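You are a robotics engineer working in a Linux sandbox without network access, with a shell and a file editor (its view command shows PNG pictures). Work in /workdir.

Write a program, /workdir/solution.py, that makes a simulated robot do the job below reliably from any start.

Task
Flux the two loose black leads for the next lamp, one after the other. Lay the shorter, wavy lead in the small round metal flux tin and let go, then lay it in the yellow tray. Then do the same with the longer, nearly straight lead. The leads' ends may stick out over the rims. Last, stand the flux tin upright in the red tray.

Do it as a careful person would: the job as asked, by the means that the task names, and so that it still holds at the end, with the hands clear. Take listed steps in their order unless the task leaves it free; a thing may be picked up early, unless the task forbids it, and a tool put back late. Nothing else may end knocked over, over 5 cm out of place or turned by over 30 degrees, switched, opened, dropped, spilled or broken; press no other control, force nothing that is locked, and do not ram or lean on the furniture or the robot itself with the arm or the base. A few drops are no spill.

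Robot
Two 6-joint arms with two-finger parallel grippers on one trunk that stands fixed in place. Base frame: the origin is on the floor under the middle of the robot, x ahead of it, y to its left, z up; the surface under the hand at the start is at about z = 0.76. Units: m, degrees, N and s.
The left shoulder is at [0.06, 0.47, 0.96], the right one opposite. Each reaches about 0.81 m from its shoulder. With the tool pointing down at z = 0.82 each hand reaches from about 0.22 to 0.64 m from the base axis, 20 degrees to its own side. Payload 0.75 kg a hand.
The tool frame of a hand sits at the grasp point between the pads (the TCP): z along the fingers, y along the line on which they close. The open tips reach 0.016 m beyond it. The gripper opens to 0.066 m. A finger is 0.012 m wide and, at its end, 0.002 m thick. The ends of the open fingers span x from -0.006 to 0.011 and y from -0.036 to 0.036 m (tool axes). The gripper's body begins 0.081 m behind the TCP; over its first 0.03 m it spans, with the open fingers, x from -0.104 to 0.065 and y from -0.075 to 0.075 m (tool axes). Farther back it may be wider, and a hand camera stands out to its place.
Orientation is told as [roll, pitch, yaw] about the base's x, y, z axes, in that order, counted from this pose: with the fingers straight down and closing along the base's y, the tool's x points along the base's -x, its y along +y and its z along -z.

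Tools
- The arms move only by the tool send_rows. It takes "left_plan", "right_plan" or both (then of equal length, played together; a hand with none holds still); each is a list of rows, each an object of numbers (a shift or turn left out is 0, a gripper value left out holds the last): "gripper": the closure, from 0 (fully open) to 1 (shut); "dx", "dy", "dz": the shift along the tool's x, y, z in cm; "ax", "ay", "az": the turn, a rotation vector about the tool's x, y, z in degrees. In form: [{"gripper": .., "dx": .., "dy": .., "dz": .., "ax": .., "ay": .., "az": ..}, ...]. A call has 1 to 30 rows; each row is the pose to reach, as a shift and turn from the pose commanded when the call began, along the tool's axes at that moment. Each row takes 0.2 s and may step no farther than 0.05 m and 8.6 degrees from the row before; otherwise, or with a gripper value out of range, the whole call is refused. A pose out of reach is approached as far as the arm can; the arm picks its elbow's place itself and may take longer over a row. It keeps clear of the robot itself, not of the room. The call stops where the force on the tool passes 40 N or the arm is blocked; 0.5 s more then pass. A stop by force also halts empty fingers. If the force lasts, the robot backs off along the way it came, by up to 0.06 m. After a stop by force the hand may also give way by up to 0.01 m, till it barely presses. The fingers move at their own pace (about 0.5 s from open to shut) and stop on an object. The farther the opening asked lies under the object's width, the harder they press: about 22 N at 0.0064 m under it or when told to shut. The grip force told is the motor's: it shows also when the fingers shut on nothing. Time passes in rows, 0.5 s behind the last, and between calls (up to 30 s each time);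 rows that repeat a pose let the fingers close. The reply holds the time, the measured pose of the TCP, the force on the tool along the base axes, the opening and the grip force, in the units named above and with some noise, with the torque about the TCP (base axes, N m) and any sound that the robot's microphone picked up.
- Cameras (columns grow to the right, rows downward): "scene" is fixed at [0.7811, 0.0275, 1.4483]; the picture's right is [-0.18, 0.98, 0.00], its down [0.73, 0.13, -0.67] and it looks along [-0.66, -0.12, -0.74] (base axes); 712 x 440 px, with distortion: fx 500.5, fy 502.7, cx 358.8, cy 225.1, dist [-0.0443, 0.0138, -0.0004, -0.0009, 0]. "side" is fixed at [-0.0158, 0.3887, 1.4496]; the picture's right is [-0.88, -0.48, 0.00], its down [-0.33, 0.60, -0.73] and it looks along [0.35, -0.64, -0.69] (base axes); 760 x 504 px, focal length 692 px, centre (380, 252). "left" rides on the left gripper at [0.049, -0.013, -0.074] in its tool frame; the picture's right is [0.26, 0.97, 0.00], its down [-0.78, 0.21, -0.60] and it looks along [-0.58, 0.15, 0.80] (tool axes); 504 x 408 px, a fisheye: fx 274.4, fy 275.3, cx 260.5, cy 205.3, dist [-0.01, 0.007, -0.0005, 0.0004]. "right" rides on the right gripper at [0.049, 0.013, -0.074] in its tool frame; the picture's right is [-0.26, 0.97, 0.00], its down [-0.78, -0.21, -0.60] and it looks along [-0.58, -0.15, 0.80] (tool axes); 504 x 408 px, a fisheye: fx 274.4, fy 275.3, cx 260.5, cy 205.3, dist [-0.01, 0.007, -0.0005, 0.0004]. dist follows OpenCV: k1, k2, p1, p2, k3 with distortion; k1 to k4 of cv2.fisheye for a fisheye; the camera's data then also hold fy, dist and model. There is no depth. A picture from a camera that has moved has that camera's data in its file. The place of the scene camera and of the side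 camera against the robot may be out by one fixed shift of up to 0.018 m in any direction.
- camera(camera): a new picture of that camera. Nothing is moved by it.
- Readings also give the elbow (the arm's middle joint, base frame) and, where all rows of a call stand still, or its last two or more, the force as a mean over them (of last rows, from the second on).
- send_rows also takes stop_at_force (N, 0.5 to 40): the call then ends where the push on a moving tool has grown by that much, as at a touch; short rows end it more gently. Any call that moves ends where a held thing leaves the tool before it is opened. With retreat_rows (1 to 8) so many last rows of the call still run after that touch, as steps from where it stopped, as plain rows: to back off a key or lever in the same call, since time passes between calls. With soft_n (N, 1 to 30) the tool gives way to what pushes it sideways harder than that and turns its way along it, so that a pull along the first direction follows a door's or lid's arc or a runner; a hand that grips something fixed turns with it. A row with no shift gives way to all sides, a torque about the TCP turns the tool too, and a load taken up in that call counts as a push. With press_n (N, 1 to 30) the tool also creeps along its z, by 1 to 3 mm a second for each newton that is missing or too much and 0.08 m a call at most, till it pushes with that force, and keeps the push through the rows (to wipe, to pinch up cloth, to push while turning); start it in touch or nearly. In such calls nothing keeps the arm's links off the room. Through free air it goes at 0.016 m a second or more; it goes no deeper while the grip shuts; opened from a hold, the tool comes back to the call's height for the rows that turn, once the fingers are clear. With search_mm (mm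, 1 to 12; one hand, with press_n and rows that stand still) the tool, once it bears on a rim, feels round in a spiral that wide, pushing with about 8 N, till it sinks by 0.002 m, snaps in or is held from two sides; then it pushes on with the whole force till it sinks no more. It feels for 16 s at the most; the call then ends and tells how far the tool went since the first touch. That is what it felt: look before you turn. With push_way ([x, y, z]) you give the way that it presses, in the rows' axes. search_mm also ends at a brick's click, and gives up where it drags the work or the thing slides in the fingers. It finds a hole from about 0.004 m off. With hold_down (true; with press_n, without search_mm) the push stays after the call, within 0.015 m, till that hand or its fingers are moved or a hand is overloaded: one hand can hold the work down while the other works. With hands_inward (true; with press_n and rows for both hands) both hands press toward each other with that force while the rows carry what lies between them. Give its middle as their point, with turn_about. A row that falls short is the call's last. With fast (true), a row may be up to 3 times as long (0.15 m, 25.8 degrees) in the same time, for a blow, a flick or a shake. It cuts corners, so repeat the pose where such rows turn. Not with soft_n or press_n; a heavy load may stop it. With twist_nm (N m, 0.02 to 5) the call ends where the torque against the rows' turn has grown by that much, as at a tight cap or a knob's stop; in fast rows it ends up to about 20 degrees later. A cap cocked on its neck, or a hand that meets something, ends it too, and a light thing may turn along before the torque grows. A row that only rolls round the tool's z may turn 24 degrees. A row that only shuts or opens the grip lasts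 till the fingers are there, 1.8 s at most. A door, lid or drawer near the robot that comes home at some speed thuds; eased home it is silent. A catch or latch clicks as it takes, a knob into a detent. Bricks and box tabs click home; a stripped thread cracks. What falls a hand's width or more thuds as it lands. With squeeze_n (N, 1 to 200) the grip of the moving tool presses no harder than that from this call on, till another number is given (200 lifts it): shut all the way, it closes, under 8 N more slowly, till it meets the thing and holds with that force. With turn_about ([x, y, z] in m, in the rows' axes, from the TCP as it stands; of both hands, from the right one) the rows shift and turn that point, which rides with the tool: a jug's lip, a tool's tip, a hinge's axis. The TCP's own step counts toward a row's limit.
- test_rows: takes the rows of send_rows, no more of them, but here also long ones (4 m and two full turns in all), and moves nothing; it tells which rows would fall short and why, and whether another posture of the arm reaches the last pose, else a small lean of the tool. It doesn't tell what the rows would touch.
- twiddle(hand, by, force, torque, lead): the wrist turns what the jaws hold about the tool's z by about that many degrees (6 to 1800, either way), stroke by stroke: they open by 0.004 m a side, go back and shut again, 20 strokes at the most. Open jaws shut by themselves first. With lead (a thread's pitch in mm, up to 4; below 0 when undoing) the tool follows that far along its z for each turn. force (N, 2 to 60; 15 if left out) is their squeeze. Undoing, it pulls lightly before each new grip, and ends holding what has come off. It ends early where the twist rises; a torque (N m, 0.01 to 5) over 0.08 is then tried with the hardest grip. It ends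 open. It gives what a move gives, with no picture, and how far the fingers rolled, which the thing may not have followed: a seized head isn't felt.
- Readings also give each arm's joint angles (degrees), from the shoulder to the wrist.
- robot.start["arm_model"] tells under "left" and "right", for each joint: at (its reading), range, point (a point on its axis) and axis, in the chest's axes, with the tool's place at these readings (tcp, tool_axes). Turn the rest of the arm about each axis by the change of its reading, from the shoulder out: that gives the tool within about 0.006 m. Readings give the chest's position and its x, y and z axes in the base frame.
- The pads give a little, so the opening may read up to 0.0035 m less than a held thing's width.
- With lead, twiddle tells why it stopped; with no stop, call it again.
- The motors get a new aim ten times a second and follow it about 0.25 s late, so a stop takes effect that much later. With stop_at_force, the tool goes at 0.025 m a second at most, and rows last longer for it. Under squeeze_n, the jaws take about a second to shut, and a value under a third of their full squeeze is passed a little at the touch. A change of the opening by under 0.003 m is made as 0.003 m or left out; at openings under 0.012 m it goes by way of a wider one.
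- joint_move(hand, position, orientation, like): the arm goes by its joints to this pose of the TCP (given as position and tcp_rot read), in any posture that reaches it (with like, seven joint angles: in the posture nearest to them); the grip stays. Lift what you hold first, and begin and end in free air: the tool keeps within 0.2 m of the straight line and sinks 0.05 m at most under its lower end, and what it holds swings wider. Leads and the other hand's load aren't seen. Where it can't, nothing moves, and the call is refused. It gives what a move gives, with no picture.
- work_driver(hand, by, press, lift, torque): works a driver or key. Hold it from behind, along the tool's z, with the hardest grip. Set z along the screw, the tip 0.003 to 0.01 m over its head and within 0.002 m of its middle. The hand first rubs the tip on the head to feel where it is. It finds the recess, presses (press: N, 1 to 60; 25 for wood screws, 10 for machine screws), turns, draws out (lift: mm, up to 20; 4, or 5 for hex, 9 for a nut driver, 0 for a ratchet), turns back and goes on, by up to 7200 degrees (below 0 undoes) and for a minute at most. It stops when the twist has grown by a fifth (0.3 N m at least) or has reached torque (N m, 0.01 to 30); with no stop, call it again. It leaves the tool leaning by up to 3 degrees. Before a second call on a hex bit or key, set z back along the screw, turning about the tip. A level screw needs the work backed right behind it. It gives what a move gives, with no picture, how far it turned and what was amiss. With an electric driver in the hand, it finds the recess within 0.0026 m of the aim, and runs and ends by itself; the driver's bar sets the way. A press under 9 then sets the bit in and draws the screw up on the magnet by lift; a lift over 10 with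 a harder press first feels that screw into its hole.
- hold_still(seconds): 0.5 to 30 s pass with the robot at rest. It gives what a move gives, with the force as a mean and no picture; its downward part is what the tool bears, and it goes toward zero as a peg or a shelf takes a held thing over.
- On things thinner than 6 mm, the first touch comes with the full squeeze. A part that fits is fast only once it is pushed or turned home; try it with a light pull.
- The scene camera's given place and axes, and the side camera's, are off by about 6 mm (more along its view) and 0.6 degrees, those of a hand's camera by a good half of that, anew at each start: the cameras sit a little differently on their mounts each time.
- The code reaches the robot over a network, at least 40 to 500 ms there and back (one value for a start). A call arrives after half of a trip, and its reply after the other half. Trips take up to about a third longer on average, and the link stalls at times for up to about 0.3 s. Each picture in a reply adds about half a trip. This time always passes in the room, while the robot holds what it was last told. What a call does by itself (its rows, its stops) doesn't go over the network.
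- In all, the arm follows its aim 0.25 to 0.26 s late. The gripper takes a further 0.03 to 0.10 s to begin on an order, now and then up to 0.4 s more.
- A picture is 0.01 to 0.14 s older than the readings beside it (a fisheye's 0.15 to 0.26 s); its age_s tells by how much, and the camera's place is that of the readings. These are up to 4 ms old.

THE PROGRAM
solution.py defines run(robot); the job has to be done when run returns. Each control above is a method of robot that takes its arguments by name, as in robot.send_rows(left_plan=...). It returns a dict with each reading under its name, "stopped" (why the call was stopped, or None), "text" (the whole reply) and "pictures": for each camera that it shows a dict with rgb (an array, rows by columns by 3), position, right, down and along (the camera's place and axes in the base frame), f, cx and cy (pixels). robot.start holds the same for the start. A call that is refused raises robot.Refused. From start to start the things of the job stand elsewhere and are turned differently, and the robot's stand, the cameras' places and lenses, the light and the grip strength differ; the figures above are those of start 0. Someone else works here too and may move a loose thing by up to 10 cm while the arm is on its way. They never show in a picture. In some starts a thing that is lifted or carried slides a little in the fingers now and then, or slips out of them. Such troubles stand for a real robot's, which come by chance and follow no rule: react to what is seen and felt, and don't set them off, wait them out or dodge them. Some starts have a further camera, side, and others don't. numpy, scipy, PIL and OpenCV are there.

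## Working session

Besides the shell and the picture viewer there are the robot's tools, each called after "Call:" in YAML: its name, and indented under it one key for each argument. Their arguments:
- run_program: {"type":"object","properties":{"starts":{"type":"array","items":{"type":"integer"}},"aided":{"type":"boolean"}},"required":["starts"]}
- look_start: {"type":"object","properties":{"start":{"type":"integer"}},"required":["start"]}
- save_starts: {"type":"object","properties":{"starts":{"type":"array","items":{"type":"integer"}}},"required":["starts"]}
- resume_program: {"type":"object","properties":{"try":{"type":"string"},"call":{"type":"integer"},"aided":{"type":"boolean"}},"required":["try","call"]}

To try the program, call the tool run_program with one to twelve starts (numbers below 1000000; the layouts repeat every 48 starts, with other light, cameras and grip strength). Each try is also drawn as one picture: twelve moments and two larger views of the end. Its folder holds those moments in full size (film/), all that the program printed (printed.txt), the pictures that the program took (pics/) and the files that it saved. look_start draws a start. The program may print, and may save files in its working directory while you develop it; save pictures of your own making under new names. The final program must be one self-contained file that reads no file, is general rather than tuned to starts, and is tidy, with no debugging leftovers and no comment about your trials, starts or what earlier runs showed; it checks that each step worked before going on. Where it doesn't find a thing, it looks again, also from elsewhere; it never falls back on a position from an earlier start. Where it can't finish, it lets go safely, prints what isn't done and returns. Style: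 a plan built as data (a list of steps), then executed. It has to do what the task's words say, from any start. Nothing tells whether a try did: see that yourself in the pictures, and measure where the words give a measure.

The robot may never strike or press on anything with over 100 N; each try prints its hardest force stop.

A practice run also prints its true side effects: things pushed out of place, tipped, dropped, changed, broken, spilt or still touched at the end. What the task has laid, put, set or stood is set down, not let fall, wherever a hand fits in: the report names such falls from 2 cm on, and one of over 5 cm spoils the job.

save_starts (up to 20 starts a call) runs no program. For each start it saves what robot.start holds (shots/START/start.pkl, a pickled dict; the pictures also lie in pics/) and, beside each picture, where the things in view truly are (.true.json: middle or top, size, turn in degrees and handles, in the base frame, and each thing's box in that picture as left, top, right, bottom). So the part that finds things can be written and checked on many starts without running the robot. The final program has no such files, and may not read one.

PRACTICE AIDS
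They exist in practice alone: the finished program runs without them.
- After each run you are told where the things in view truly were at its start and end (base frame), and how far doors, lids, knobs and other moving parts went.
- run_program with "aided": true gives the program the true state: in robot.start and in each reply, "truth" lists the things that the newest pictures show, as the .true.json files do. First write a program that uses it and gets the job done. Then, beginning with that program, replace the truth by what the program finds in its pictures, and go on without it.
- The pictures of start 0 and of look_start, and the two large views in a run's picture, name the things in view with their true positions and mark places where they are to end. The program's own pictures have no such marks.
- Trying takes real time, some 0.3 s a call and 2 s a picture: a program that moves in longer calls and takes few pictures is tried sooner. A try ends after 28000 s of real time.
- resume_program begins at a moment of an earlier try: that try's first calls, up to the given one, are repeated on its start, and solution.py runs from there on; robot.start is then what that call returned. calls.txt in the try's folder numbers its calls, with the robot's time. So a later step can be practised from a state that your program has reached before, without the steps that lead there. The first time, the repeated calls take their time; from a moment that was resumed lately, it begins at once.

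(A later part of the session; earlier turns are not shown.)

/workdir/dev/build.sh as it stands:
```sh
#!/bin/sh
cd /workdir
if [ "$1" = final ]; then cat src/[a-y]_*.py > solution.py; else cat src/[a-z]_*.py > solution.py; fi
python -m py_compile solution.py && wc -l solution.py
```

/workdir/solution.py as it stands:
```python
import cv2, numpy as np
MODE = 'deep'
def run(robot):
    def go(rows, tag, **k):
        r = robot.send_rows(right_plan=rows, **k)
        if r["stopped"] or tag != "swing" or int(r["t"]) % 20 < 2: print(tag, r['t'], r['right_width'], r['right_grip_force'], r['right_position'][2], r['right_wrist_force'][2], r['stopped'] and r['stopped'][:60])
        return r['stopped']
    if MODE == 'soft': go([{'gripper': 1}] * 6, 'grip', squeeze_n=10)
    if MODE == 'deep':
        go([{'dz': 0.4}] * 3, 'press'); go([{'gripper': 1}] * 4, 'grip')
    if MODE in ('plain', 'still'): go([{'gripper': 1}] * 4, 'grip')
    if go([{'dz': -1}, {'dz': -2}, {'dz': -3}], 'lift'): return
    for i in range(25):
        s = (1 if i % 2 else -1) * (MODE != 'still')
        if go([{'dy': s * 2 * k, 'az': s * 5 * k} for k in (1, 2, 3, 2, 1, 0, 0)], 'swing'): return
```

```bash
cd /workdir && sh dev/build.sh final && cmp solution.py /tmp/final_037.py && echo SAME; wc -l solution.py; ls
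```

```text
1443 solution.py
SAME
1443 solution.py
__pycache__
dev
pics
runs
shots
solution.py
src
start0
```

```bash
cd /workdir && sed -n 1,420p solution.py
```

```text
"""Flux two leads in the tin, lay them in the yellow tray, and stand the tin in the red tray.

The job is a list of steps, each of which takes one thing to another. Things are found roughly in any
picture by their shape and colour, and measured exactly by the working hand's camera, close up, because
only that camera's place against the fingertips can be known well. Lengths are in m, angles in degrees.
"""
from dataclasses import dataclass
from functools import partial
from itertools import product

import cv2
import numpy as np
from scipy.interpolate import CubicSpline
from scipy.spatial.transform import Rotation

BENCH = 0.76
PLATE_EDGE, PLATE_TOP = 0.177, 0.835  # The robot's own base plate.
WORK_AREA = ((0.17, -0.48), (0.64, 0.32))
UP = np.array([0.0, 0.0, 1.0])
TOOL_DOWN = np.diag([-1.0, 1.0, -1.0])
IMPOSSIBLE = 1000.0


# ---------------------------------------------------------------- geometry

def turn(axis, degrees):
    """Rotation matrices about the coordinate axis 0, 1 or 2."""
    c, s = np.cos(np.radians(degrees)), np.sin(np.radians(degrees))
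    i, j = (axis + 1) % 3, (axis + 2) % 3
    matrix = np.zeros(c.shape + (3, 3))
    matrix[..., axis, axis] = 1
    matrix[..., i, i] = matrix[..., j, j] = c
    matrix[..., i, j], matrix[..., j, i] = -s, s
    return matrix


def spin(vector):
    """Rotation matrix of a rotation vector."""
    return Rotation.from_rotvec(vector, degrees=True).as_matrix()


def spin_of(matrix):
    return Rotation.from_matrix(matrix).as_rotvec(degrees=True)


def length(vector):
    return np.linalg.norm(vector, axis=-1)


def unit(vector):
    return vector / (length(vector)[..., None] + 1e-12)


def heading(vector):
    return np.degrees(np.arctan2(vector[..., 1], vector[..., 0]))


def wrap(degrees, period=360.0):
    return (degrees + period / 2) % period - period / 2


def ramp(value, low, high):
    """0 up to low, 1 from high on."""
    return np.clip((value - low) / (high - low), 0.0, 1.0)


def combinations(*choices):
    """Every combination of the choices, as one array for each of them."""
    return [grid.ravel() for grid in np.meshgrid(*choices, indexing="ij")]


@dataclass
class Pose:
    """A place and a rotation matrix, or a stack of them."""
    p: np.ndarray
    R: np.ndarray

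    def __getitem__(self, index):
        return Pose(self.p[index], self.R[index])

    def __matmul__(self, other):
        return Pose(self.p + self.R @ other.p, self.R @ other.R)

    def inverse(self):
        return Pose(-self.R.T @ self.p, self.R.T)

    def apply(self, points):
        return points @ self.R.swapaxes(-1, -2) + (self.p if self.p.ndim == 1 else self.p[:, None])

    def shifted(self, shift):
        return Pose(self.p + shift, self.R)

    def raised(self, height):
        return self.shifted(np.multiply.outer(height, UP))


class Failed(Exception):
    """An attempt went wrong, so that the step has to be tried again."""


class Lost(Failed):
    """A thing can't be found, so that trying again is of no use."""


# ---------------------------------------------------------------- pictures

# A finger's outline in the tool frame, y counted outward from its pad: down the outer edge, across the tip, up
# the inner edge. With the further corners it encloses the whole finger.
FINGER_OUTLINE = np.array([[16.0, 20.6, -20.9], [9.1, 0.2, 18.9], [-0.8, -0.3, 17.0], [-27.0, 7.2, -51.5]]) / 1000
FINGER_CORNERS = np.array([[27, 4, -38], [28, 28, -38], [26, 30, -52], [20, 32, -70], [20, 3, -70], [-29, 4, -70],
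                           [-30, 32, -70]]) / 1000
FINGERTIP = np.array([0.004, 0.0, 0.017])


def on_finger(points, side, opening):
    """Places points of the finger model on one finger (side -1 or 1), in the tool frame."""
    return (points + [0.0, opening / 2, 0.0]) * [1, side, 1]


class View:
    """A picture that tells the colour seen at points in space."""

    def __init__(self, picture):
        self.lens = picture
        self.eye = np.array(picture["position"], float)
        u, _, v = np.linalg.svd(np.array([picture["right"], picture["down"], picture["along"]], float))
        self.axes = u @ v
        self.rgb = cv2.GaussianBlur(np.asarray(picture["rgb"], np.float32), (0, 0), 0.6)
        self.clear = np.ones(self.rgb.shape[:2], np.float32)
        self.fisheye = picture.get("model") == "fisheye"
        if self.fisheye:
            rows, columns = np.indices(self.clear.shape)
            self.clear[np.hypot(columns - picture["cx"], rows - picture["cy"]) > picture["f"]] = 0

    def project(self, points):
        x, y, z = np.moveaxis((points - self.eye) @ self.axes.T, -1, 0)
        k = self.lens.get("dist", np.zeros(5))
        if self.fisheye:
            radius = np.hypot(x, y) + 1e-12
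            angle = np.arctan2(radius, z)
            scale = angle * np.polyval([k[3], k[2], k[1], k[0], 1.0], angle ** 2) / radius
            u, v = x * scale, y * scale
        else:
            x, y = (np.clip(c / np.maximum(z, 1e-6), -1.5, 1.5) for c in (x, y))
            r2 = x * x + y * y
            scale = np.polyval([k[4], k[1], k[0], 1.0], r2)
            u = x * scale + 2 * k[2] * x * y + k[3] * (r2 + 2 * x * x)
            v = y * scale + 2 * k[3] * x * y + k[2] * (r2 + 2 * y * y)
        f = self.lens["f"]
        return np.stack([u * f + self.lens["cx"], v * self.lens.get("fy", f) + self.lens["cy"]], -1)

    def colours(self, points):
        """The colours at a grid of points, and which of these points the picture shows."""
        pixels = self.project(points).astype(np.float32)
        return (cv2.remap(self.rgb, pixels, None, cv2.INTER_LINEAR, borderMode=cv2.BORDER_REPLICATE),
                cv2.remap(self.clear, pixels, None, cv2.INTER_LINEAR) > 0.99)

    def pixel_size(self, point):
        return length(point - self.eye) / self.lens["f"]

    def onto(self, points, height):
        """Where the rays to the points meet a level plane."""
        rays = points - self.eye
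        return self.eye + rays * ((height - self.eye[2]) / rays[..., 2:])

    def across(self, points, tangents):
        """Directions across a curve, as the camera sees it."""
        return unit(np.cross(tangents, points - self.eye))

    def profiles(self, points, directions, offsets):
        return self.colours(points[:, None] + directions[:, None] * np.asarray(offsets)[:, None])

    def hide(self, corners):
        """Marks what lies behind a convex body as not shown."""
        points = ((corners[:, None] + corners) / 2).reshape(-1, 3)
        hull = cv2.convexHull(self.project(points).round().astype(np.int32))
        cv2.fillConvexPoly(self.clear, hull, 0)
        cv2.polylines(self.clear, [hull], True, 0, 5)


class Plan:
    """A view laid out from above on a level plane, over a box of places and a margin round it."""

    def __init__(self, view, box, height, cell, margin):
        self.cell, self.height = cell, height
        self.margin = int(np.ceil(margin / cell))
        self.low = np.array(box[0], float)
        self.size = np.ceil((np.array(box[1]) - self.low) / cell).astype(int)
        x, y = np.meshgrid(*(self.low[i] + cell * np.arange(-self.margin, self.size[i] + self.margin)
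                             for i in (0, 1)), indexing="ij")
        self.rgb, self.seen = view.colours(np.dstack([x, y, np.full_like(x, height)]))
        self.middle = self.place(self.size / 2)

    def place(self, index):
        return np.append(self.low + self.cell * np.asarray(index), self.height)

    def inner(self, layer, shift=(0, 0)):
        """The part of a layer that lies over the box, shifted by whole cells."""
        i, j = self.margin + shift[0], self.margin + shift[1]
        return layer[i:i + self.size[0], j:j + self.size[1]]

    def total(self, layers, offsets):
        """For every place in the box, the sum of the layers' values, each at its offset from that place."""
        shifts = np.clip(np.round(offsets[:, :2] / self.cell), -self.margin, self.margin).astype(int)
        result = np.zeros(self.size, np.float32)
        for layer, shift in zip(layers, shifts):
            result += self.inner(layer, shift)
        return result

    def lines(self, channel, flank, count):
        """For each of some directions: the channel along a short line, and along its two flanks."""
        for angle in np.arange(count) * np.pi / count:
            along = np.array([np.sin(angle), np.cos(angle)])
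            kernel = np.zeros((9, 9), np.float32)
            cv2.line(kernel, *(np.round(4 + s * 2.4 * along).astype(int).tolist() for s in (-1, 1)), 1.0)
            line = cv2.filter2D(channel, -1, kernel / kernel.sum())
            shift = np.array([along[1], -along[0]]) * flank / self.cell
            yield line, *(cv2.warpAffine(line, np.c_[np.eye(2), s * shift], line.shape[1::-1],
                                         borderMode=cv2.BORDER_REPLICATE) for s in (-1, 1))


def direction_index(tangents, count):
    return np.round(np.arctan2(tangents[:, 1], tangents[:, 0]) * count / np.pi).astype(int) % count


def peak(scores):
    index = np.unravel_index(scores.argmax(), scores.shape)
    return float(scores[index]), index


def best_offsets(strength, offsets, reach):
    """For each profile: the offset of its strongest feature within reach, and that feature's strength."""
    best = (strength * (1 - 0.4 * (offsets / reach) ** 2) - (abs(offsets) > reach)).argmax(1)
    return offsets[best], strength[np.arange(len(best)), best]


def fit_pose(pose, measure, reaches, slack):
    """Moves a pose till its model lies on the features that are seen near it.

    measure(pose, reach) gives model points, directions, the features' offsets along these, and weights.
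    slack: how far the pose may well shift along, and turn about, the base axes.
    """
    stiffness = np.diag(0.001 / np.r_[slack[:3], np.radians(slack[3:])])
    total = np.zeros(6)
    for reach in reaches:
        points, directions, offsets, weights = measure(pose, reach)
        rows = np.hstack([directions, np.cross(points - pose.p, directions)])
        step = np.zeros(6)
        for scale in (1.0, 0.5, 0.25):
            w = weights / np.sqrt(1 + ((rows @ step - offsets) / (scale * reach)) ** 2)
            step = np.linalg.lstsq(np.vstack([rows * w[:, None], stiffness]),
                                   np.r_[offsets * w, -stiffness @ total], rcond=None)[0]
        total += step
        pose = Pose(pose.p + step[:3], spin(np.degrees(step[3:])) @ pose.R)
    return pose


def joined(parts):
    return tuple(np.concatenate(column) for column in zip(*parts))


def camera_shift(picture, tool, opening):
    """How far a hand's camera sits from its stated place (tool axes), judged by the fingers' outline.

    With it comes the share of that outline which stands out from the background, for the less distinct finger.
    """
    view = View(picture)
    pieces = [(0, np.linspace(0.35, 0.95, 12)), (1, np.linspace(0.25, 0.75, 4)), (2, np.linspace(0.03, 0.5, 12))]
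    edge = np.diff(FINGER_OUTLINE, axis=0)
    outline = np.vstack([FINGER_OUTLINE[i] + np.outer(part, edge[i]) for i, part in pieces])
    ahead = outline + np.vstack([np.outer(np.ones_like(part), edge[i]) for i, part in pieces])
    points, onward = (tool.apply(np.vstack([on_finger(c, side, opening) for side in (-1, 1)])) - tool.p
                      for c in (outline, ahead))
    tangents = (onward - points) * np.repeat([1, -1], len(outline))[:, None]

    def rise(pose, offsets, half):
        at = pose.apply(points)
        outward = view.across(at, tangents)
        inside, outside = (np.log(view.profiles(at, outward, offsets + s * half)[0].max(-1) + 20) for s in (-1, 1))
        return at, outward, outside - inside

    def measure(pose, reach):
        offsets = np.linspace(-reach, reach, 41)
        at, outward, strength = rise(pose, offsets, 0.0005)
        found, strength = best_offsets(strength, offsets, reach)
        return at, outward, found, 3 * ramp(strength, 0.1, 0.4)

    steps = np.arange(-0.009, 0.0091, 0.0015)
    guesses = [Pose(tool.p + np.array(shift) @ view.axes, np.eye(3))
               for shift in product(steps, steps, steps[::2] - 0.004)]
    guess = max(guesses, key=lambda pose: np.clip(rise(pose, np.zeros(1), 0.0013)[2], -1, 1).mean())
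    fitted = fit_pose(guess, measure, (0.003, 0.002, 0.0015, 0.001), (0.005,) * 3 + (0.01,) * 3)
    clarity = ramp(rise(fitted, np.zeros(1), 0.0007)[2], 0.1, 0.4).reshape(2, -1).mean(1).min()
    return tool.R.T @ (tool.p - fitted.p), clarity


# ---------------------------------------------------------------- the things, and how they are found

@dataclass
class Sighting:
    pose: Pose
    quality: float
    seen: float

    def worth(self):
        return self.quality + 0.5 * min(self.seen, 0.7)


def box_around(point, half):
    return point[:2] - half, point[:2] + half


def bench_edge(view, point):
    """The x at which the bench's wooden front edge is seen near a point."""
    plan = Plan(view, (point[:2] - [0.05, 0.04], point[:2] + [0.01, 0.04]), BENCH, 0.002, 0)
    warmth = np.log((plan.rgb[..., 0] + 20) / (plan.rgb[..., 2] + 20))
    wood = plan.seen & (warmth > np.median(warmth) + 0.2)
    rows = np.flatnonzero(wood.sum(1) > 0.3 * plan.seen.sum(1) + 2)
    return plan.place((rows[0], 0))[0] if len(rows) else -np.inf


class Thing:
    """What is known of a thing."""

    def __init__(self, name):
        self.name = name
        self.pose = None  # Where it was last.
        self.misses = []  # Where on it pinches have failed.
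        self.deeper = 0.0  # How much deeper than usual the next pinch has to reach.
        self.lifted = False  # Whether it was taken up, and has not been set down since.

    def note_miss(self, place, too_shallow):
        """Fingers that shut on nothing were too high; those that hold loosely have the thing too far up."""
        self.misses.append(place)
        self.deeper += 0.003 if too_shallow else -0.003
        if not -0.004 < self.deeper < 0.007:
            self.deeper = 0.0

    def note_lift(self):
        self.misses, self.deeper, self.lifted = [], 0.0, True


class Lead(Thing):
    """A stiff black lead: bare end, red cores, sheath, red cores, plug. Its x axis runs along it to the plug."""
    RADIUS = 0.0018
    DIRECTIONS = 12
    GOOD = 0.74
    BITE, ROLLS, STANDS, STEREO = 0.0065, (0, -7, 7, -17, 17, -30, 30), False, True

    def __init__(self, name, course_mm, balance_mm, resting_rolls):
        """course_mm: the middle line as it lies flat; its second point and the last but two end the sheath."""
        super().__init__(name)
        self.restings, self.edge = turn(0, np.array(resting_rolls)), -np.inf
        course = np.array(course_mm) / 1000
        knots = np.r_[0, np.cumsum(length(np.diff(course, axis=0)))]
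        self.curve = CubicSpline(knots, course)
        self.sheath = np.arange(knots[1], knots[-3], 0.004)
        self.cores = np.array([[0.003, knots[1]], knots[-3:-1]])
        along = np.linspace(0, knots[-1], 90)
        self.body = self.curve(along)
        self.radii = np.where(along > knots[-2], 2 * self.RADIUS, self.RADIUS)
        self.beyond = np.vstack([self.curve(end) + np.outer([0.008, 0.012, 0.016], sign * self.curve(end, 1))
                                 for end, sign in ((0, -1), (knots[-1], 1))])
        self.balance = np.array(balance_mm) / 1000
        self.middle = along[length(self.body - self.balance).argmin()]
        self.halves = np.array([along < self.middle, along >= self.middle])
        self.centre = self.balance / 2

    def at(self, pose, along):
        """Points and tangents, at distances along the lead."""
        return pose.apply(self.curve(along)), unit(self.curve(along, 1)) @ pose.R.T

    def anchors(self):
        """Where the lead can be pinched, its direction there, the way up, and a cost for the place.

        At the bench's edge it is taken where it lies farthest in, and drawn inward.
        """
        along = self.sheath[1:-1]
        points, tangents = self.at(self.pose, along)
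        inward = points[:, 0] - self.edge
        cost = (((along - self.middle) / 0.02) ** 2 + length(self.curve(along, 2)) / 20
                + 24 * ramp(-inward, -0.014, 0.004))
        return points + np.outer(inward < 0.02, [0.002, 0, 0]), tangents, UP, cost

    def walls(self, points):
        """How far points lie beside the lead, and its height there, as for a container without an inside."""
        body = self.pose.apply(self.body[::3])
        distances = length(points[..., None, :2] - body[:, :2])
        top = body[distances.argmin(-1), 2] + 2 * self.RADIUS
        return distances.min(-1), top, top

    def droop(self, hold):
        """The slope by which the held lead may sag: the farther from its balance it is pinched, the more."""
        return min(0.18 + 7 * abs(hold.apply(self.balance) - FINGERTIP)[0], 0.5)

    def layings(self, hold):
        """Ways to lay the held lead along the base's x axis: attitudes, shifts along it, and costs."""
        hanging = TOOL_DOWN @ hold.R
        level = turn(1, np.degrees(np.arcsin(hanging[2, 0]))) @ turn(2, -heading(hanging[:, 0])) @ hanging
        slope, offset = np.array([(0, 0), (-9, 0), (9, 0), (-11, 0.012), (-11, 0.022), (11, -0.022), (11, -0.032)]).T
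        index, roll = combinations(range(len(slope)), (0, -12, 12, -24, 24, -36, 36))
        return turn(1, slope[index]) @ turn(0, roll) @ level, offset[index], abs(slope[index]) / 11

    @staticmethod
    def darkness(line, flank):
        return (flank - line) / (flank + 25)

    @staticmethod
    def tints(rgb):
        """How red and how yellow colours are."""
        red, green, blue = np.moveaxis(rgb, -1, 0)
        return np.array([red - green, green - blue]) / (red + green + 30)

    @staticmethod
    def scales(view, point):
        """How far from the lead its flanks are taken, and how much of its contrast this camera keeps."""
        pixel = view.pixel_size(point)
        return max(0.0036, 2.4 * pixel), min(1.0, 0.0011 / pixel)

    def dark_profiles(self, view, points, tangents, offsets):
```

Call:
run_program:
  starts: [41,42,43,44,45,46,47]
  aided: false

```text
start 41: the program ran to its end; ended at 344 s after 200 calls; force stops 0; side effects: none; picture: runs/046_start41/film.png
truly, at the start (base frame, m): threaded housing wire middle [0.289, -0.028, 0.765], turned 67.0 degrees; flux tin middle [0.345, -0.145, 0.771], turned -58.0 degrees; yellow parts tray middle [0.45, 0.08, 0.774], turned -90.0 degrees; connector lead middle [0.47, -0.254, 0.762], turned 132.0 degrees; red scrap tray middle [0.51, -0.08, 0.774], turned -90.0 degrees; board offcut middle [0.331, 0.213, 0.761], turned -124.0 degrees; board offcut middle [0.322, 0.231, 0.761], turned -96.0 degrees; board offcut middle [0.299, 0.249, 0.761], turned 173.0 degrees; insulation scrap middle [0.342, 0.262, 0.761], turned -122.0 degrees; tester switch middle [0.592, -0.26, 0.786], turned to -11.0 degrees (shut -11.0, open 11.0); fan rotor middle [0.55, -0.46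, 0.844], turned to 0.1 degrees (shut 0.0, open 360.0); fan switch middle [0.504, -0.42, 0.776], turned to -11.0 degrees (shut -11.0, open 11.0); fume extractor fan middle [0.55, -0.46, 0.837], turned -90.0 degrees; wire stripper handle middle [0.347, 0.311, 0.765], turned to -0.0 degrees (shut 38.0, open 0.0); long-nose pliers middle [0.524, 0.227, 0.766], turned -90.0 degrees; long-nose pliers handle middle [0.49, 0.235, 0.766], turned to 0.0 degrees (shut 14.0, open 0.0)
truly, at the end (base frame, m): threaded housing wire middle [0.445, 0.081, 0.775], turned 56.0 degrees; flux tin middle [0.51, -0.083, 0.775], turned -117.0 degrees; yellow parts tray middle [0.449, 0.076, 0.774], turned -90.0 degrees; connector lead middle [0.454, 0.092, 0.78], turned 78.0 degrees; red scrap tray middle [0.511, -0.079, 0.774], turned -90.0 degrees; board offcut middle [0.323, 0.327, 0.761], turned -176.0 degrees; wire stripper handle middle [0.347, 0.311, 0.765], turned to -0.0 degrees (shut 38.0, open 0.0); led strip middle [0.312, 0.439, 0.764], turned -88.0 degrees; led strip middle [0.302, 0.44, 0.763], turned 94.0 degrees; led strip middle [0.328, 0.452, 0.766], turned -90.0 degrees; insulation scrap middle [0.342, 0.262, 0.761], turned -122.0 degrees; board offcut middle [0.299, 0.249, 0.761], turned 173.0 degrees; led strip middle [0.293, 0.47, 0.761], turned -90.0 degrees; board offcut middle [0.322, 0.231, 0.761], turned -96.0 degrees; wire stripper middle [0.412, 0.312, 0.764], turned -88.0 degrees; led strip middle [0.337, 0.483, 0.766], turned -90.0 degrees
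truly, parts that move: tester switch turns from -11 (shut) to 11 (open) degrees: -11 at the start, -11 to -11 on the way, -11 at the end; fan rotor turns from 0 (shut) to 360 (open) degrees: 0.1 at the start, 0.1 to 0.1 on the way, 0.1 at the end; fan switch turns from -11 (shut) to 11 (open) degrees: -11 at the start, -11 to -11 on the way, -11 at the end; wire stripper handle turns from 38 (shut) to 0 (open) degrees: -0 at the start, -0 to -0 on the way, -0 at the end; long-nose pliers handle turns from 14 (shut) to 0 (open) degrees: 0 at the start, 0 to 0 on the way, 0 at the end; solder reel turns from 0 (shut) to 360 (open) degrees: -0 at the start, -0 to -0 on the way, -0 at the end; tester clamp arm turns from 0 (shut) to 105 (open) degrees: 105 at the start, 105 to 105 on the way, 105 at the end
All done.

start 42: the program ran to its end; ended at 407 s after 230 calls; force stops 0; side effects: none; picture: runs/046_start42/film.png
truly, at the start (base frame, m): threaded housing wire middle [0.286, 0.127, 0.765], turned 23.0 degrees; flux tin middle [0.399, -0.08, 0.771], turned 148.0 degrees; yellow parts tray middle [0.457, 0.105, 0.774], turned 10.0 degrees; connector lead middle [0.456, -0.217, 0.762], turned 30.0 degrees; red scrap tray middle [0.51, -0.08, 0.774], turned -90.0 degrees; board offcut middle [0.331, 0.213, 0.761], turned -124.0 degrees; board offcut middle [0.322, 0.231, 0.761], turned -96.0 degrees; board offcut middle [0.299, 0.249, 0.761], turned 173.0 degrees; insulation scrap middle [0.342, 0.262, 0.761], turned -122.0 degrees; insulation scrap middle [0.302, 0.277, 0.761], turned -144.0 degrees; wire stripper handle middle [0.347, 0.311, 0.765], turned to -0.0 degrees (shut 38.0, open 0.0); wire stripper middle [0.412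, 0.312, 0.764], turned -88.0 degrees; long-nose pliers handle middle [0.49, 0.235, 0.766], turned to 0.0 degrees (shut 14.0, open 0.0); long-nose pliers middle [0.524, 0.227, 0.766], turned -90.0 degrees; board offcut middle [0.323, 0.327, 0.761], turned -176.0 degrees; bag of black screws middle [0.474, 0.285, 0.773]
truly, at the end (base frame, m): threaded housing wire middle [0.46, 0.11, 0.769], turned -14.0 degrees; flux tin middle [0.513, -0.076, 0.775], turned 92.0 degrees; yellow parts tray middle [0.462, 0.104, 0.774], turned 10.0 degrees; connector lead middle [0.441, 0.1, 0.782], turned -178.0 degrees; red scrap tray middle [0.511, -0.078, 0.774], turned -90.0 degrees; insulation scrap middle [0.316, 0.333, 0.761], turned -170.0 degrees; insulation scrap middle [0.324, 0.347, 0.761], turned -92.0 degrees; insulation scrap middle [0.328, 0.354, 0.761], turned -70.0 degrees; board offcut middle [0.323, 0.327, 0.761], turned -176.0 degrees; insulation scrap middle [0.332, 0.338, 0.761], turned -83.0 degrees; wire stripper handle middle [0.347, 0.311, 0.765], turned to -0.0 degrees (shut 38.0, open 0.0); insulation scrap middle [0.355, 0.342, 0.761], turned -58.0 degrees; insulation scrap middle [0.358, 0.346, 0.761], turned -39.0 degrees; insulation scrap middle [0.302, 0.277, 0.761], turned -144.0 degrees; led strip middle [0.311, 0.439, 0.764], turned -88.0 degrees; led strip middle [0.302, 0.44, 0.763], turned 94.0 degrees
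truly, parts that move: wire stripper handle turns from 38 (shut) to 0 (open) degrees: -0 at the start, -0 to -0 on the way, -0 at the end; long-nose pliers handle turns from 14 (shut) to 0 (open) degrees: 0 at the start, 0 to 0 on the way, 0 at the end; solder reel turns from 0 (shut) to 360 (open) degrees: -0 at the start, -0 to -0 on the way, -0 at the end; tester switch turns from -11 (shut) to 11 (open) degrees: -11 at the start, -11 to -11 on the way, -11 at the end; fan switch turns from -11 (shut) to 11 (open) degrees: -11 at the start, -11 to -11 on the way, -11 at the end; fan rotor turns from 0 (shut) to 360 (open) degrees: 0.1 at the start, 0.1 to 0.1 on the way, 0.1 at the end; tester clamp arm turns from 0 (shut) to 105 (open) degrees: 105 at the start, 105 to 105 on the way, 105 at the end
Taking the straight lead into the yellow tray: the straight lead isn't in the fingers.
All done.

start 43: the program ran to its end; ended at 369 s after 186 calls; force stops 0; side effects: none; picture: runs/046_start43/film.png
truly, at the start (base frame, m): threaded housing wire middle [0.282, 0.031, 0.764], turned -22.0 degrees; flux tin middle [0.332, -0.125, 0.771], turned -161.0 degrees; yellow parts tray middle [0.466, 0.041, 0.774], turned -145.0 degrees; connector lead middle [0.413, -0.325, 0.762], turned -133.0 degrees; red scrap tray middle [0.479, -0.153, 0.774], turned 5.0 degrees; board offcut middle [0.331, 0.163, 0.761], turned -124.0 degrees; board offcut middle [0.322, 0.181, 0.761], turned -96.0 degrees; board offcut middle [0.299, 0.199, 0.761], turned 173.0 degrees; long-nose pliers middle [0.524, 0.177, 0.766], turned -90.0 degrees; long-nose pliers handle middle [0.49, 0.185, 0.766], turned to 0.0 degrees (shut 14.0, open 0.0); wire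 stripper handle middle [0.347, 0.261, 0.765], turned to -0.0 degrees (shut 38.0, open 0.0); wire stripper middle [0.412, 0.262, 0.764], turned -88.0 degrees; bag of black screws middle [0.474, 0.235, 0.773]; board offcut middle [0.323, 0.277, 0.761], turned -176.0 degrees; bag of nylon washers middle [0.519, 0.276, 0.777]; insulating tape roll middle [0.578, 0.261, 0.768], turned -90.0 degrees
truly, at the end (base frame, m): threaded housing wire middle [0.462, 0.042, 0.769], turned 5.0 degrees; flux tin middle [0.483, -0.156, 0.775], turned 156.0 degrees; yellow parts tray middle [0.463, 0.037, 0.774], turned -146.0 degrees; connector lead middle [0.451, 0.037, 0.781], turned 12.0 degrees; red scrap tray middle [0.481, -0.152, 0.774], turned 5.0 degrees; led strip middle [0.312, 0.389, 0.764], turned -88.0 degrees; led strip middle [0.302, 0.39, 0.763], turned 94.0 degrees; led strip middle [0.328, 0.402, 0.766], turned -90.0 degrees; led strip middle [0.293, 0.42, 0.761], turned -90.0 degrees; soldering iron middle [0.476, 0.5, 0.861], turned 52.0 degrees; led strip middle [0.337, 0.433, 0.766], turned -90.0 degrees; led strip middle [0.328, 0.428, 0.762], turned -91.0 degrees; board offcut middle [0.323, 0.277, 0.761], turned -176.0 degrees; led strip middle [0.368, 0.419, 0.765], turned 106.0 degrees; led strip middle [0.353, 0.428, 0.763], turned 89.0 degrees; wire stripper handle middle [0.347, 0.261, 0.765], turned to -0.0 degrees (shut 38.0, open 0.0)
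truly, parts that move: long-nose pliers handle turns from 14 (shut) to 0 (open) degrees: 0 at the start, 0 to 0 on the way, 0 at the end; wire stripper handle turns from 38 (shut) to 0 (open) degrees: -0 at the start, -0 to -0 on the way, -0 at the end; tester switch turns from -11 (shut) to 11 (open) degrees: -11 at the start, -11 to -11 on the way, -11 at the end; solder reel turns from 0 (shut) to 360 (open) degrees: -0 at the start, -0 to -0 on the way, -0 at the end; fan switch turns from -11 (shut) to 11 (open) degrees: -11 at the start, -11 to -11 on the way, -11 at the end; fan rotor turns from 0 (shut) to 360 (open) degrees: 0.1 at the start, 0.1 to 0.1 on the way, 0.1 at the end
All done.

start 44: the program ran to its end; ended at 434 s after 200 calls; force stops 0; side effects: none; picture: runs/046_start44/film.png
truly, at the start (base frame, m): threaded housing wire middle [0.297, -0.002, 0.765], turned -13.0 degrees; flux tin middle [0.31, -0.12, 0.771], turned 4.0 degrees; yellow parts tray middle [0.466, 0.026, 0.774], turned -80.0 degrees; connector lead middle [0.39, -0.304, 0.762], turned -177.0 degrees; red scrap tray middle [0.503, -0.144, 0.774], turned -85.0 degrees; board offcut middle [0.331, 0.163, 0.761], turned -124.0 degrees; board offcut middle [0.322, 0.181, 0.761], turned -96.0 degrees; board offcut middle [0.299, 0.199, 0.761], turned 173.0 degrees; insulation scrap middle [0.342, 0.212, 0.761], turned -122.0 degrees; wire stripper handle middle [0.347, 0.261, 0.765], turned to -0.0 degrees (shut 38.0, open 0.0); long-nose pliers handle middle [0.49, 0.185, 0.766], turned to 0.0 degrees (shut 14.0, open 0.0); long-nose pliers middle [0.524, 0.177, 0.766], turned -90.0 degrees; wire stripper middle [0.412, 0.262, 0.764], turned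 -88.0 degrees; bag of black screws middle [0.474, 0.235, 0.773]; board offcut middle [0.323, 0.277, 0.761], turned -176.0 degrees; tester switch middle [0.592, -0.31, 0.786], turned to -11.0 degrees (shut -11.0, open 11.0)
truly, at the end (base frame, m): threaded housing wire middle [0.47, 0.04, 0.769], turned -43.0 degrees; flux tin middle [0.512, -0.133, 0.775], turned 2.0 degrees; yellow parts tray middle [0.468, 0.036, 0.774], turned -80.0 degrees; connector lead middle [0.482, 0.02, 0.784], turned 144.0 degrees; red scrap tray middle [0.505, -0.143, 0.774], turned -85.0 degrees; led strip middle [0.311, 0.389, 0.764], turned -88.0 degrees; led strip middle [0.302, 0.39, 0.763], turned 94.0 degrees; led strip middle [0.328, 0.402, 0.766], turned -90.0 degrees; led strip middle [0.293, 0.42, 0.761], turned -90.0 degrees; soldering iron middle [0.476, 0.5, 0.861], turned 52.0 degrees; led strip middle [0.337, 0.433, 0.766], turned -90.0 degrees; led strip middle [0.328, 0.428, 0.762], turned -91.0 degrees; board offcut middle [0.323, 0.277, 0.761], turned -176.0 degrees; led strip middle [0.368, 0.419, 0.765], turned 106.0 degrees; led strip middle [0.353, 0.429, 0.763], turned 89.0 degrees; wire stripper handle middle [0.347, 0.261, 0.765], turned to -0.0 degrees (shut 38.0, open 0.0)
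truly, parts that move: wire stripper handle turns from 38 (shut) to 0 (open) degrees: -0 at the start, -0 to -0 on the way, -0 at the end; long-nose pliers handle turns from 14 (shut) to 0 (open) degrees: 0 at the start, 0 to 0 on the way, 0 at the end; tester switch turns from -11 (shut) to 11 (open) degrees: -11 at the start, -11 to -11 on the way, -11 at the end; solder reel turns from 0 (shut) to 360 (open) degrees: -0 at the start, -0 to -0 on the way, -0 at the end; fan switch turns from -11 (shut) to 11 (open) degrees: -11 at the start, -11 to -11 on the way, -11 at the end; fan rotor turns from 0 (shut) to 360 (open) degrees: 0.1 at the start, 0.1 to 0.1 on the way, 0.1 at the end; tester clamp arm turns from 0 (shut) to 105 (open) degrees: 105 at the start, 105 to 105 on the way, 105 at the end
All done.

start 45: the program ran to its end; ended at 386 s after 201 calls; force stops 0; side effects: none; picture: runs/046_start45/film.png
truly, at the start (base frame, m): threaded housing wire middle [0.242, 0.097, 0.765], turned -48.0 degrees; flux tin middle [0.282, -0.047, 0.771], turned 144.0 degrees; yellow parts tray middle [0.448, 0.1, 0.774], turned 89.0 degrees; connector lead middle [0.309, -0.273, 0.762], turned -23.0 degrees; red scrap tray middle [0.46, -0.08, 0.774], turned -90.0 degrees; tester switch middle [0.542, -0.26, 0.786], turned to -11.0 degrees (shut -11.0, open 11.0); board offcut middle [0.281, 0.213, 0.761], turned -124.0 degrees; board offcut middle [0.272, 0.231, 0.761], turned -96.0 degrees; board offcut middle [0.249, 0.249, 0.761], turned 173.0 degrees; insulation scrap middle [0.292, 0.262, 0.761], turned -122.0 degrees; insulation scrap middle [0.252, 0.277, 0.761], turned -144.0 degrees; tester clamp arm middle [0.674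, -0.2, 0.876], turned to 105.0 degrees (shut 0.0, open 105.0); solder reel middle [0.63, -0.03, 0.808], turned to -0.0 degrees (shut 0.0, open 360.0); long-nose pliers middle [0.474, 0.227, 0.766], turned -90.0 degrees; long-nose pliers handle middle [0.44, 0.235, 0.766], turned to 0.0 degrees (shut 14.0, open 0.0); wire stripper handle middle [0.297, 0.311, 0.765], turned to -0.0 degrees (shut 38.0, open 0.0)
truly, at the end (base frame, m): threaded housing wire middle [0.447, 0.095, 0.777], turned 114.0 degrees; flux tin middle [0.462, -0.078, 0.775], turned 122.0 degrees; yellow parts tray middle [0.448, 0.1, 0.774], turned 89.0 degrees; connector lead middle [0.457, 0.123, 0.778], turned -108.0 degrees; red scrap tray middle [0.461, -0.078, 0.774], turned -90.0 degrees; wire stripper handle middle [0.297, 0.311, 0.765], turned to -0.0 degrees (shut 38.0, open 0.0); board offcut middle [0.273, 0.327, 0.761], turned -176.0 degrees; wire stripper middle [0.362, 0.312, 0.764], turned -88.0 degrees; soldering iron middle [0.426, 0.55, 0.861], turned 52.0 degrees; insulation scrap middle [0.292, 0.262, 0.761], turned -122.0 degrees; led strip middle [0.262, 0.439, 0.764], turned -88.0 degrees; led strip middle [0.278, 0.452, 0.766], turned -90.0 degrees; led strip middle [0.252, 0.44, 0.763], turned 94.0 degrees; board offcut middle [0.249, 0.249, 0.761], turned 173.0 degrees; led strip middle [0.319, 0.469, 0.765], turned 106.0 degrees; bag of black screws middle [0.424, 0.285, 0.773]
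truly, parts that move: tester switch turns from -11 (shut) to 11 (open) degrees: -11 at the start, -11 to -11 on the way, -11 at the end; tester clamp arm turns from 0 (shut) to 105 (open) degrees: 105 at the start, 105 to 105 on the way, 105 at the end; solder reel turns from 0 (shut) to 360 (open) degrees: -0 at the start, -0 to -0 on the way, -0 at the end; long-nose pliers handle turns from 14 (shut) to 0 (open) degrees: 0 at the start, 0 to 0 on the way, 0 at the end; wire stripper handle turns from 38 (shut) to 0 (open) degrees: -0 at the start, -0 to -0 on the way, -0 at the end; fan rotor turns from 0 (shut) to 360 (open) degrees: 0.1 at the start, 0.1 to 0.1 on the way, 0.1 at the end; fan switch turns from -11 (shut) to 11 (open) degrees: -11 at the start, -11 to -11 on the way, -11 at the end
All done.

start 46: the program ran to its end; ended at 380 s after 222 calls; force stops 0; side effects: none; picture: runs/046_start46/film.png
truly, at the start (base frame, m): threaded housing wire middle [0.267, 0.099, 0.765], turned 81.0 degrees; flux tin middle [0.263, -0.021, 0.771], turned 33.0 degrees; yellow parts tray middle [0.418, 0.009, 0.774], turned -66.0 degrees; connector lead middle [0.277, -0.227, 0.762], turned -11.0 degrees; red scrap tray middle [0.464, -0.222, 0.774], turned -84.0 degrees; board offcut middle [0.281, 0.213, 0.761], turned -124.0 degrees; long-nose pliers middle [0.474, 0.227, 0.766], turned -90.0 degrees; board offcut middle [0.272, 0.231, 0.761], turned -96.0 degrees; long-nose pliers handle middle [0.44, 0.235, 0.766], turned to 0.0 degrees (shut 14.0, open 0.0); insulation scrap middle [0.292, 0.262, 0.761], turned -122.0 degrees; board offcut middle [0.249, 0.249, 0.761], turned 173.0 degrees; bag of black screws middle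 [0.424, 0.285, 0.773]; insulation scrap middle [0.252, 0.277, 0.761], turned -144.0 degrees; wire stripper middle [0.362, 0.312, 0.764], turned -88.0 degrees; wire stripper handle middle [0.297, 0.311, 0.765], turned to -0.0 degrees (shut 38.0, open 0.0); board offcut middle [0.273, 0.327, 0.761], turned -176.0 degrees
truly, at the end (base frame, m): threaded housing wire middle [0.414, 0.013, 0.769], turned 86.0 degrees; flux tin middle [0.467, -0.216, 0.775], turned -4.0 degrees; yellow parts tray middle [0.416, 0.013, 0.774], turned -66.0 degrees; connector lead middle [0.4, 0.021, 0.782], turned 165.0 degrees; red scrap tray middle [0.465, -0.221, 0.774], turned -84.0 degrees; wire stripper handle middle [0.297, 0.311, 0.765], turned to -0.0 degrees (shut 38.0, open 0.0); board offcut middle [0.273, 0.327, 0.761], turned -176.0 degrees; soldering iron middle [0.426, 0.55, 0.861], turned 52.0 degrees; wire stripper middle [0.362, 0.312, 0.764], turned -88.0 degrees; led strip middle [0.262, 0.439, 0.764], turned -88.0 degrees; led strip middle [0.278, 0.452, 0.766], turned -90.0 degrees; insulation scrap middle [0.292, 0.262, 0.761], turned -122.0 degrees; led strip middle [0.252, 0.44, 0.763], turned 94.0 degrees; led strip middle [0.319, 0.469, 0.765], turned 106.0 degrees; board offcut middle [0.249, 0.249, 0.761], turned 173.0 degrees; led strip middle [0.287, 0.483, 0.766], turned -90.0 degrees
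truly, parts that move: long-nose pliers handle turns from 14 (shut) to 0 (open) degrees: 0 at the start, 0 to 0 on the way, 0 at the end; wire stripper handle turns from 38 (shut) to 0 (open) degrees: -0 at the start, -0 to -0 on the way, -0 at the end; fan rotor turns from 0 (shut) to 360 (open) degrees: 0.1 at the start, 0.1 to 0.1 on the way, 0.1 at the end; fan switch turns from -11 (shut) to 11 (open) degrees: -11 at the start, -11 to -11 on the way, -11 at the end; solder reel turns from 0 (shut) to 360 (open) degrees: -0 at the start, -0 to -0 on the way, -0 at the end; tester switch turns from -11 (shut) to 11 (open) degrees: -11 at the start, -11 to -11 on the way, -11 at the end; tester clamp arm turns from 0 (shut) to 105 (open) degrees: 105 at the start, 105 to 105 on the way, 105 at the end
Taking the flux tin into the red tray: the right arm was stopped: stopped in row 6 (right hand): the held thing left the tool; the commanded pose is now the measured one.
While letting go: the flux tin isn't in the fingers.
All done.

start 47: the program ran to its end; ended at 382 s after 193 calls; force stops 0; side effects: none; picture: runs/046_start47/film.png
truly, at the start (base frame, m): threaded housing wire middle [0.44, 0.101, 0.765], turned -176.0 degrees; flux tin middle [0.323, -0.069, 0.771], turned 99.0 degrees; yellow parts tray middle [0.449, 0.014, 0.774], turned -2.0 degrees; connector lead middle [0.504, -0.249, 0.762], turned -171.0 degrees; red scrap tray middle [0.51, -0.13, 0.774], turned -90.0 degrees; board offcut middle [0.331, 0.163, 0.761], turned -124.0 degrees; board offcut middle [0.322, 0.181, 0.761], turned -96.0 degrees; board offcut middle [0.299, 0.199, 0.761], turned 173.0 degrees; long-nose pliers middle [0.524, 0.177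, 0.766], turned -90.0 degrees; long-nose pliers handle middle [0.49, 0.185, 0.766], turned to 0.0 degrees (shut 14.0, open 0.0); wire stripper handle middle [0.347, 0.261, 0.765], turned to -0.0 degrees (shut 38.0, open 0.0); wire stripper middle [0.412, 0.262, 0.764], turned -88.0 degrees; bag of black screws middle [0.474, 0.235, 0.773]; tester switch middle [0.592, -0.31, 0.786], turned to -11.0 degrees (shut -11.0, open 11.0); board offcut middle [0.323, 0.277, 0.761], turned -176.0 degrees; insulation scrap middle [0.358, 0.296, 0.761], turned -39.0 degrees
truly, at the end (base frame, m): threaded housing wire middle [0.45, 0.004, 0.769], turned -145.0 degrees; flux tin middle [0.508, -0.127, 0.775], turned 99.0 degrees; yellow parts tray middle [0.446, 0.009, 0.774], turned -1.0 degrees; connector lead middle [0.424, 0.025, 0.784], turned -24.0 degrees; red scrap tray middle [0.512, -0.128, 0.774], turned -90.0 degrees; led strip middle [0.312, 0.389, 0.764], turned -88.0 degrees; led strip middle [0.302, 0.39, 0.763], turned 94.0 degrees; led strip middle [0.328, 0.402, 0.766], turned -90.0 degrees; insulation scrap middle [0.309, 0.312, 0.761], turned -107.0 degrees; insulation scrap middle [0.328, 0.304, 0.761], turned -70.0 degrees; soldering iron middle [0.476, 0.5, 0.861], turned 52.0 degrees; led strip middle [0.293, 0.42, 0.761], turned -90.0 degrees; insulation scrap middle [0.316, 0.283, 0.761], turned -170.0 degrees; led strip middle [0.337, 0.433, 0.766], turned -90.0 degrees; led strip middle [0.328, 0.428, 0.762], turned -91.0 degrees; board offcut middle [0.323, 0.277, 0.761], turned -176.0 degrees
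truly, parts that move: long-nose pliers handle turns from 14 (shut) to 0 (open) degrees: 0 at the start, 0 to 0 on the way, 0 at the end; wire stripper handle turns from 38 (shut) to 0 (open) degrees: -0 at the start, -0 to -0 on the way, -0 at the end; tester switch turns from -11 (shut) to 11 (open) degrees: -11 at the start, -11 to -11 on the way, -11 at the end; solder reel turns from 0 (shut) to 360 (open) degrees: -0 at the start, -0 to -0 on the way, -0 at the end; fan switch turns from -11 (shut) to 11 (open) degrees: -11 at the start, -11 to -11 on the way, -11 at the end; fan rotor turns from 0 (shut) to 360 (open) degrees: 0.1 at the start, 0.1 to 0.1 on the way, 0.1 at the end; tester clamp arm turns from 0 (shut) to 105 (open) degrees: 105 at the start, 105 to 105 on the way, 105 at the end
All done.
```

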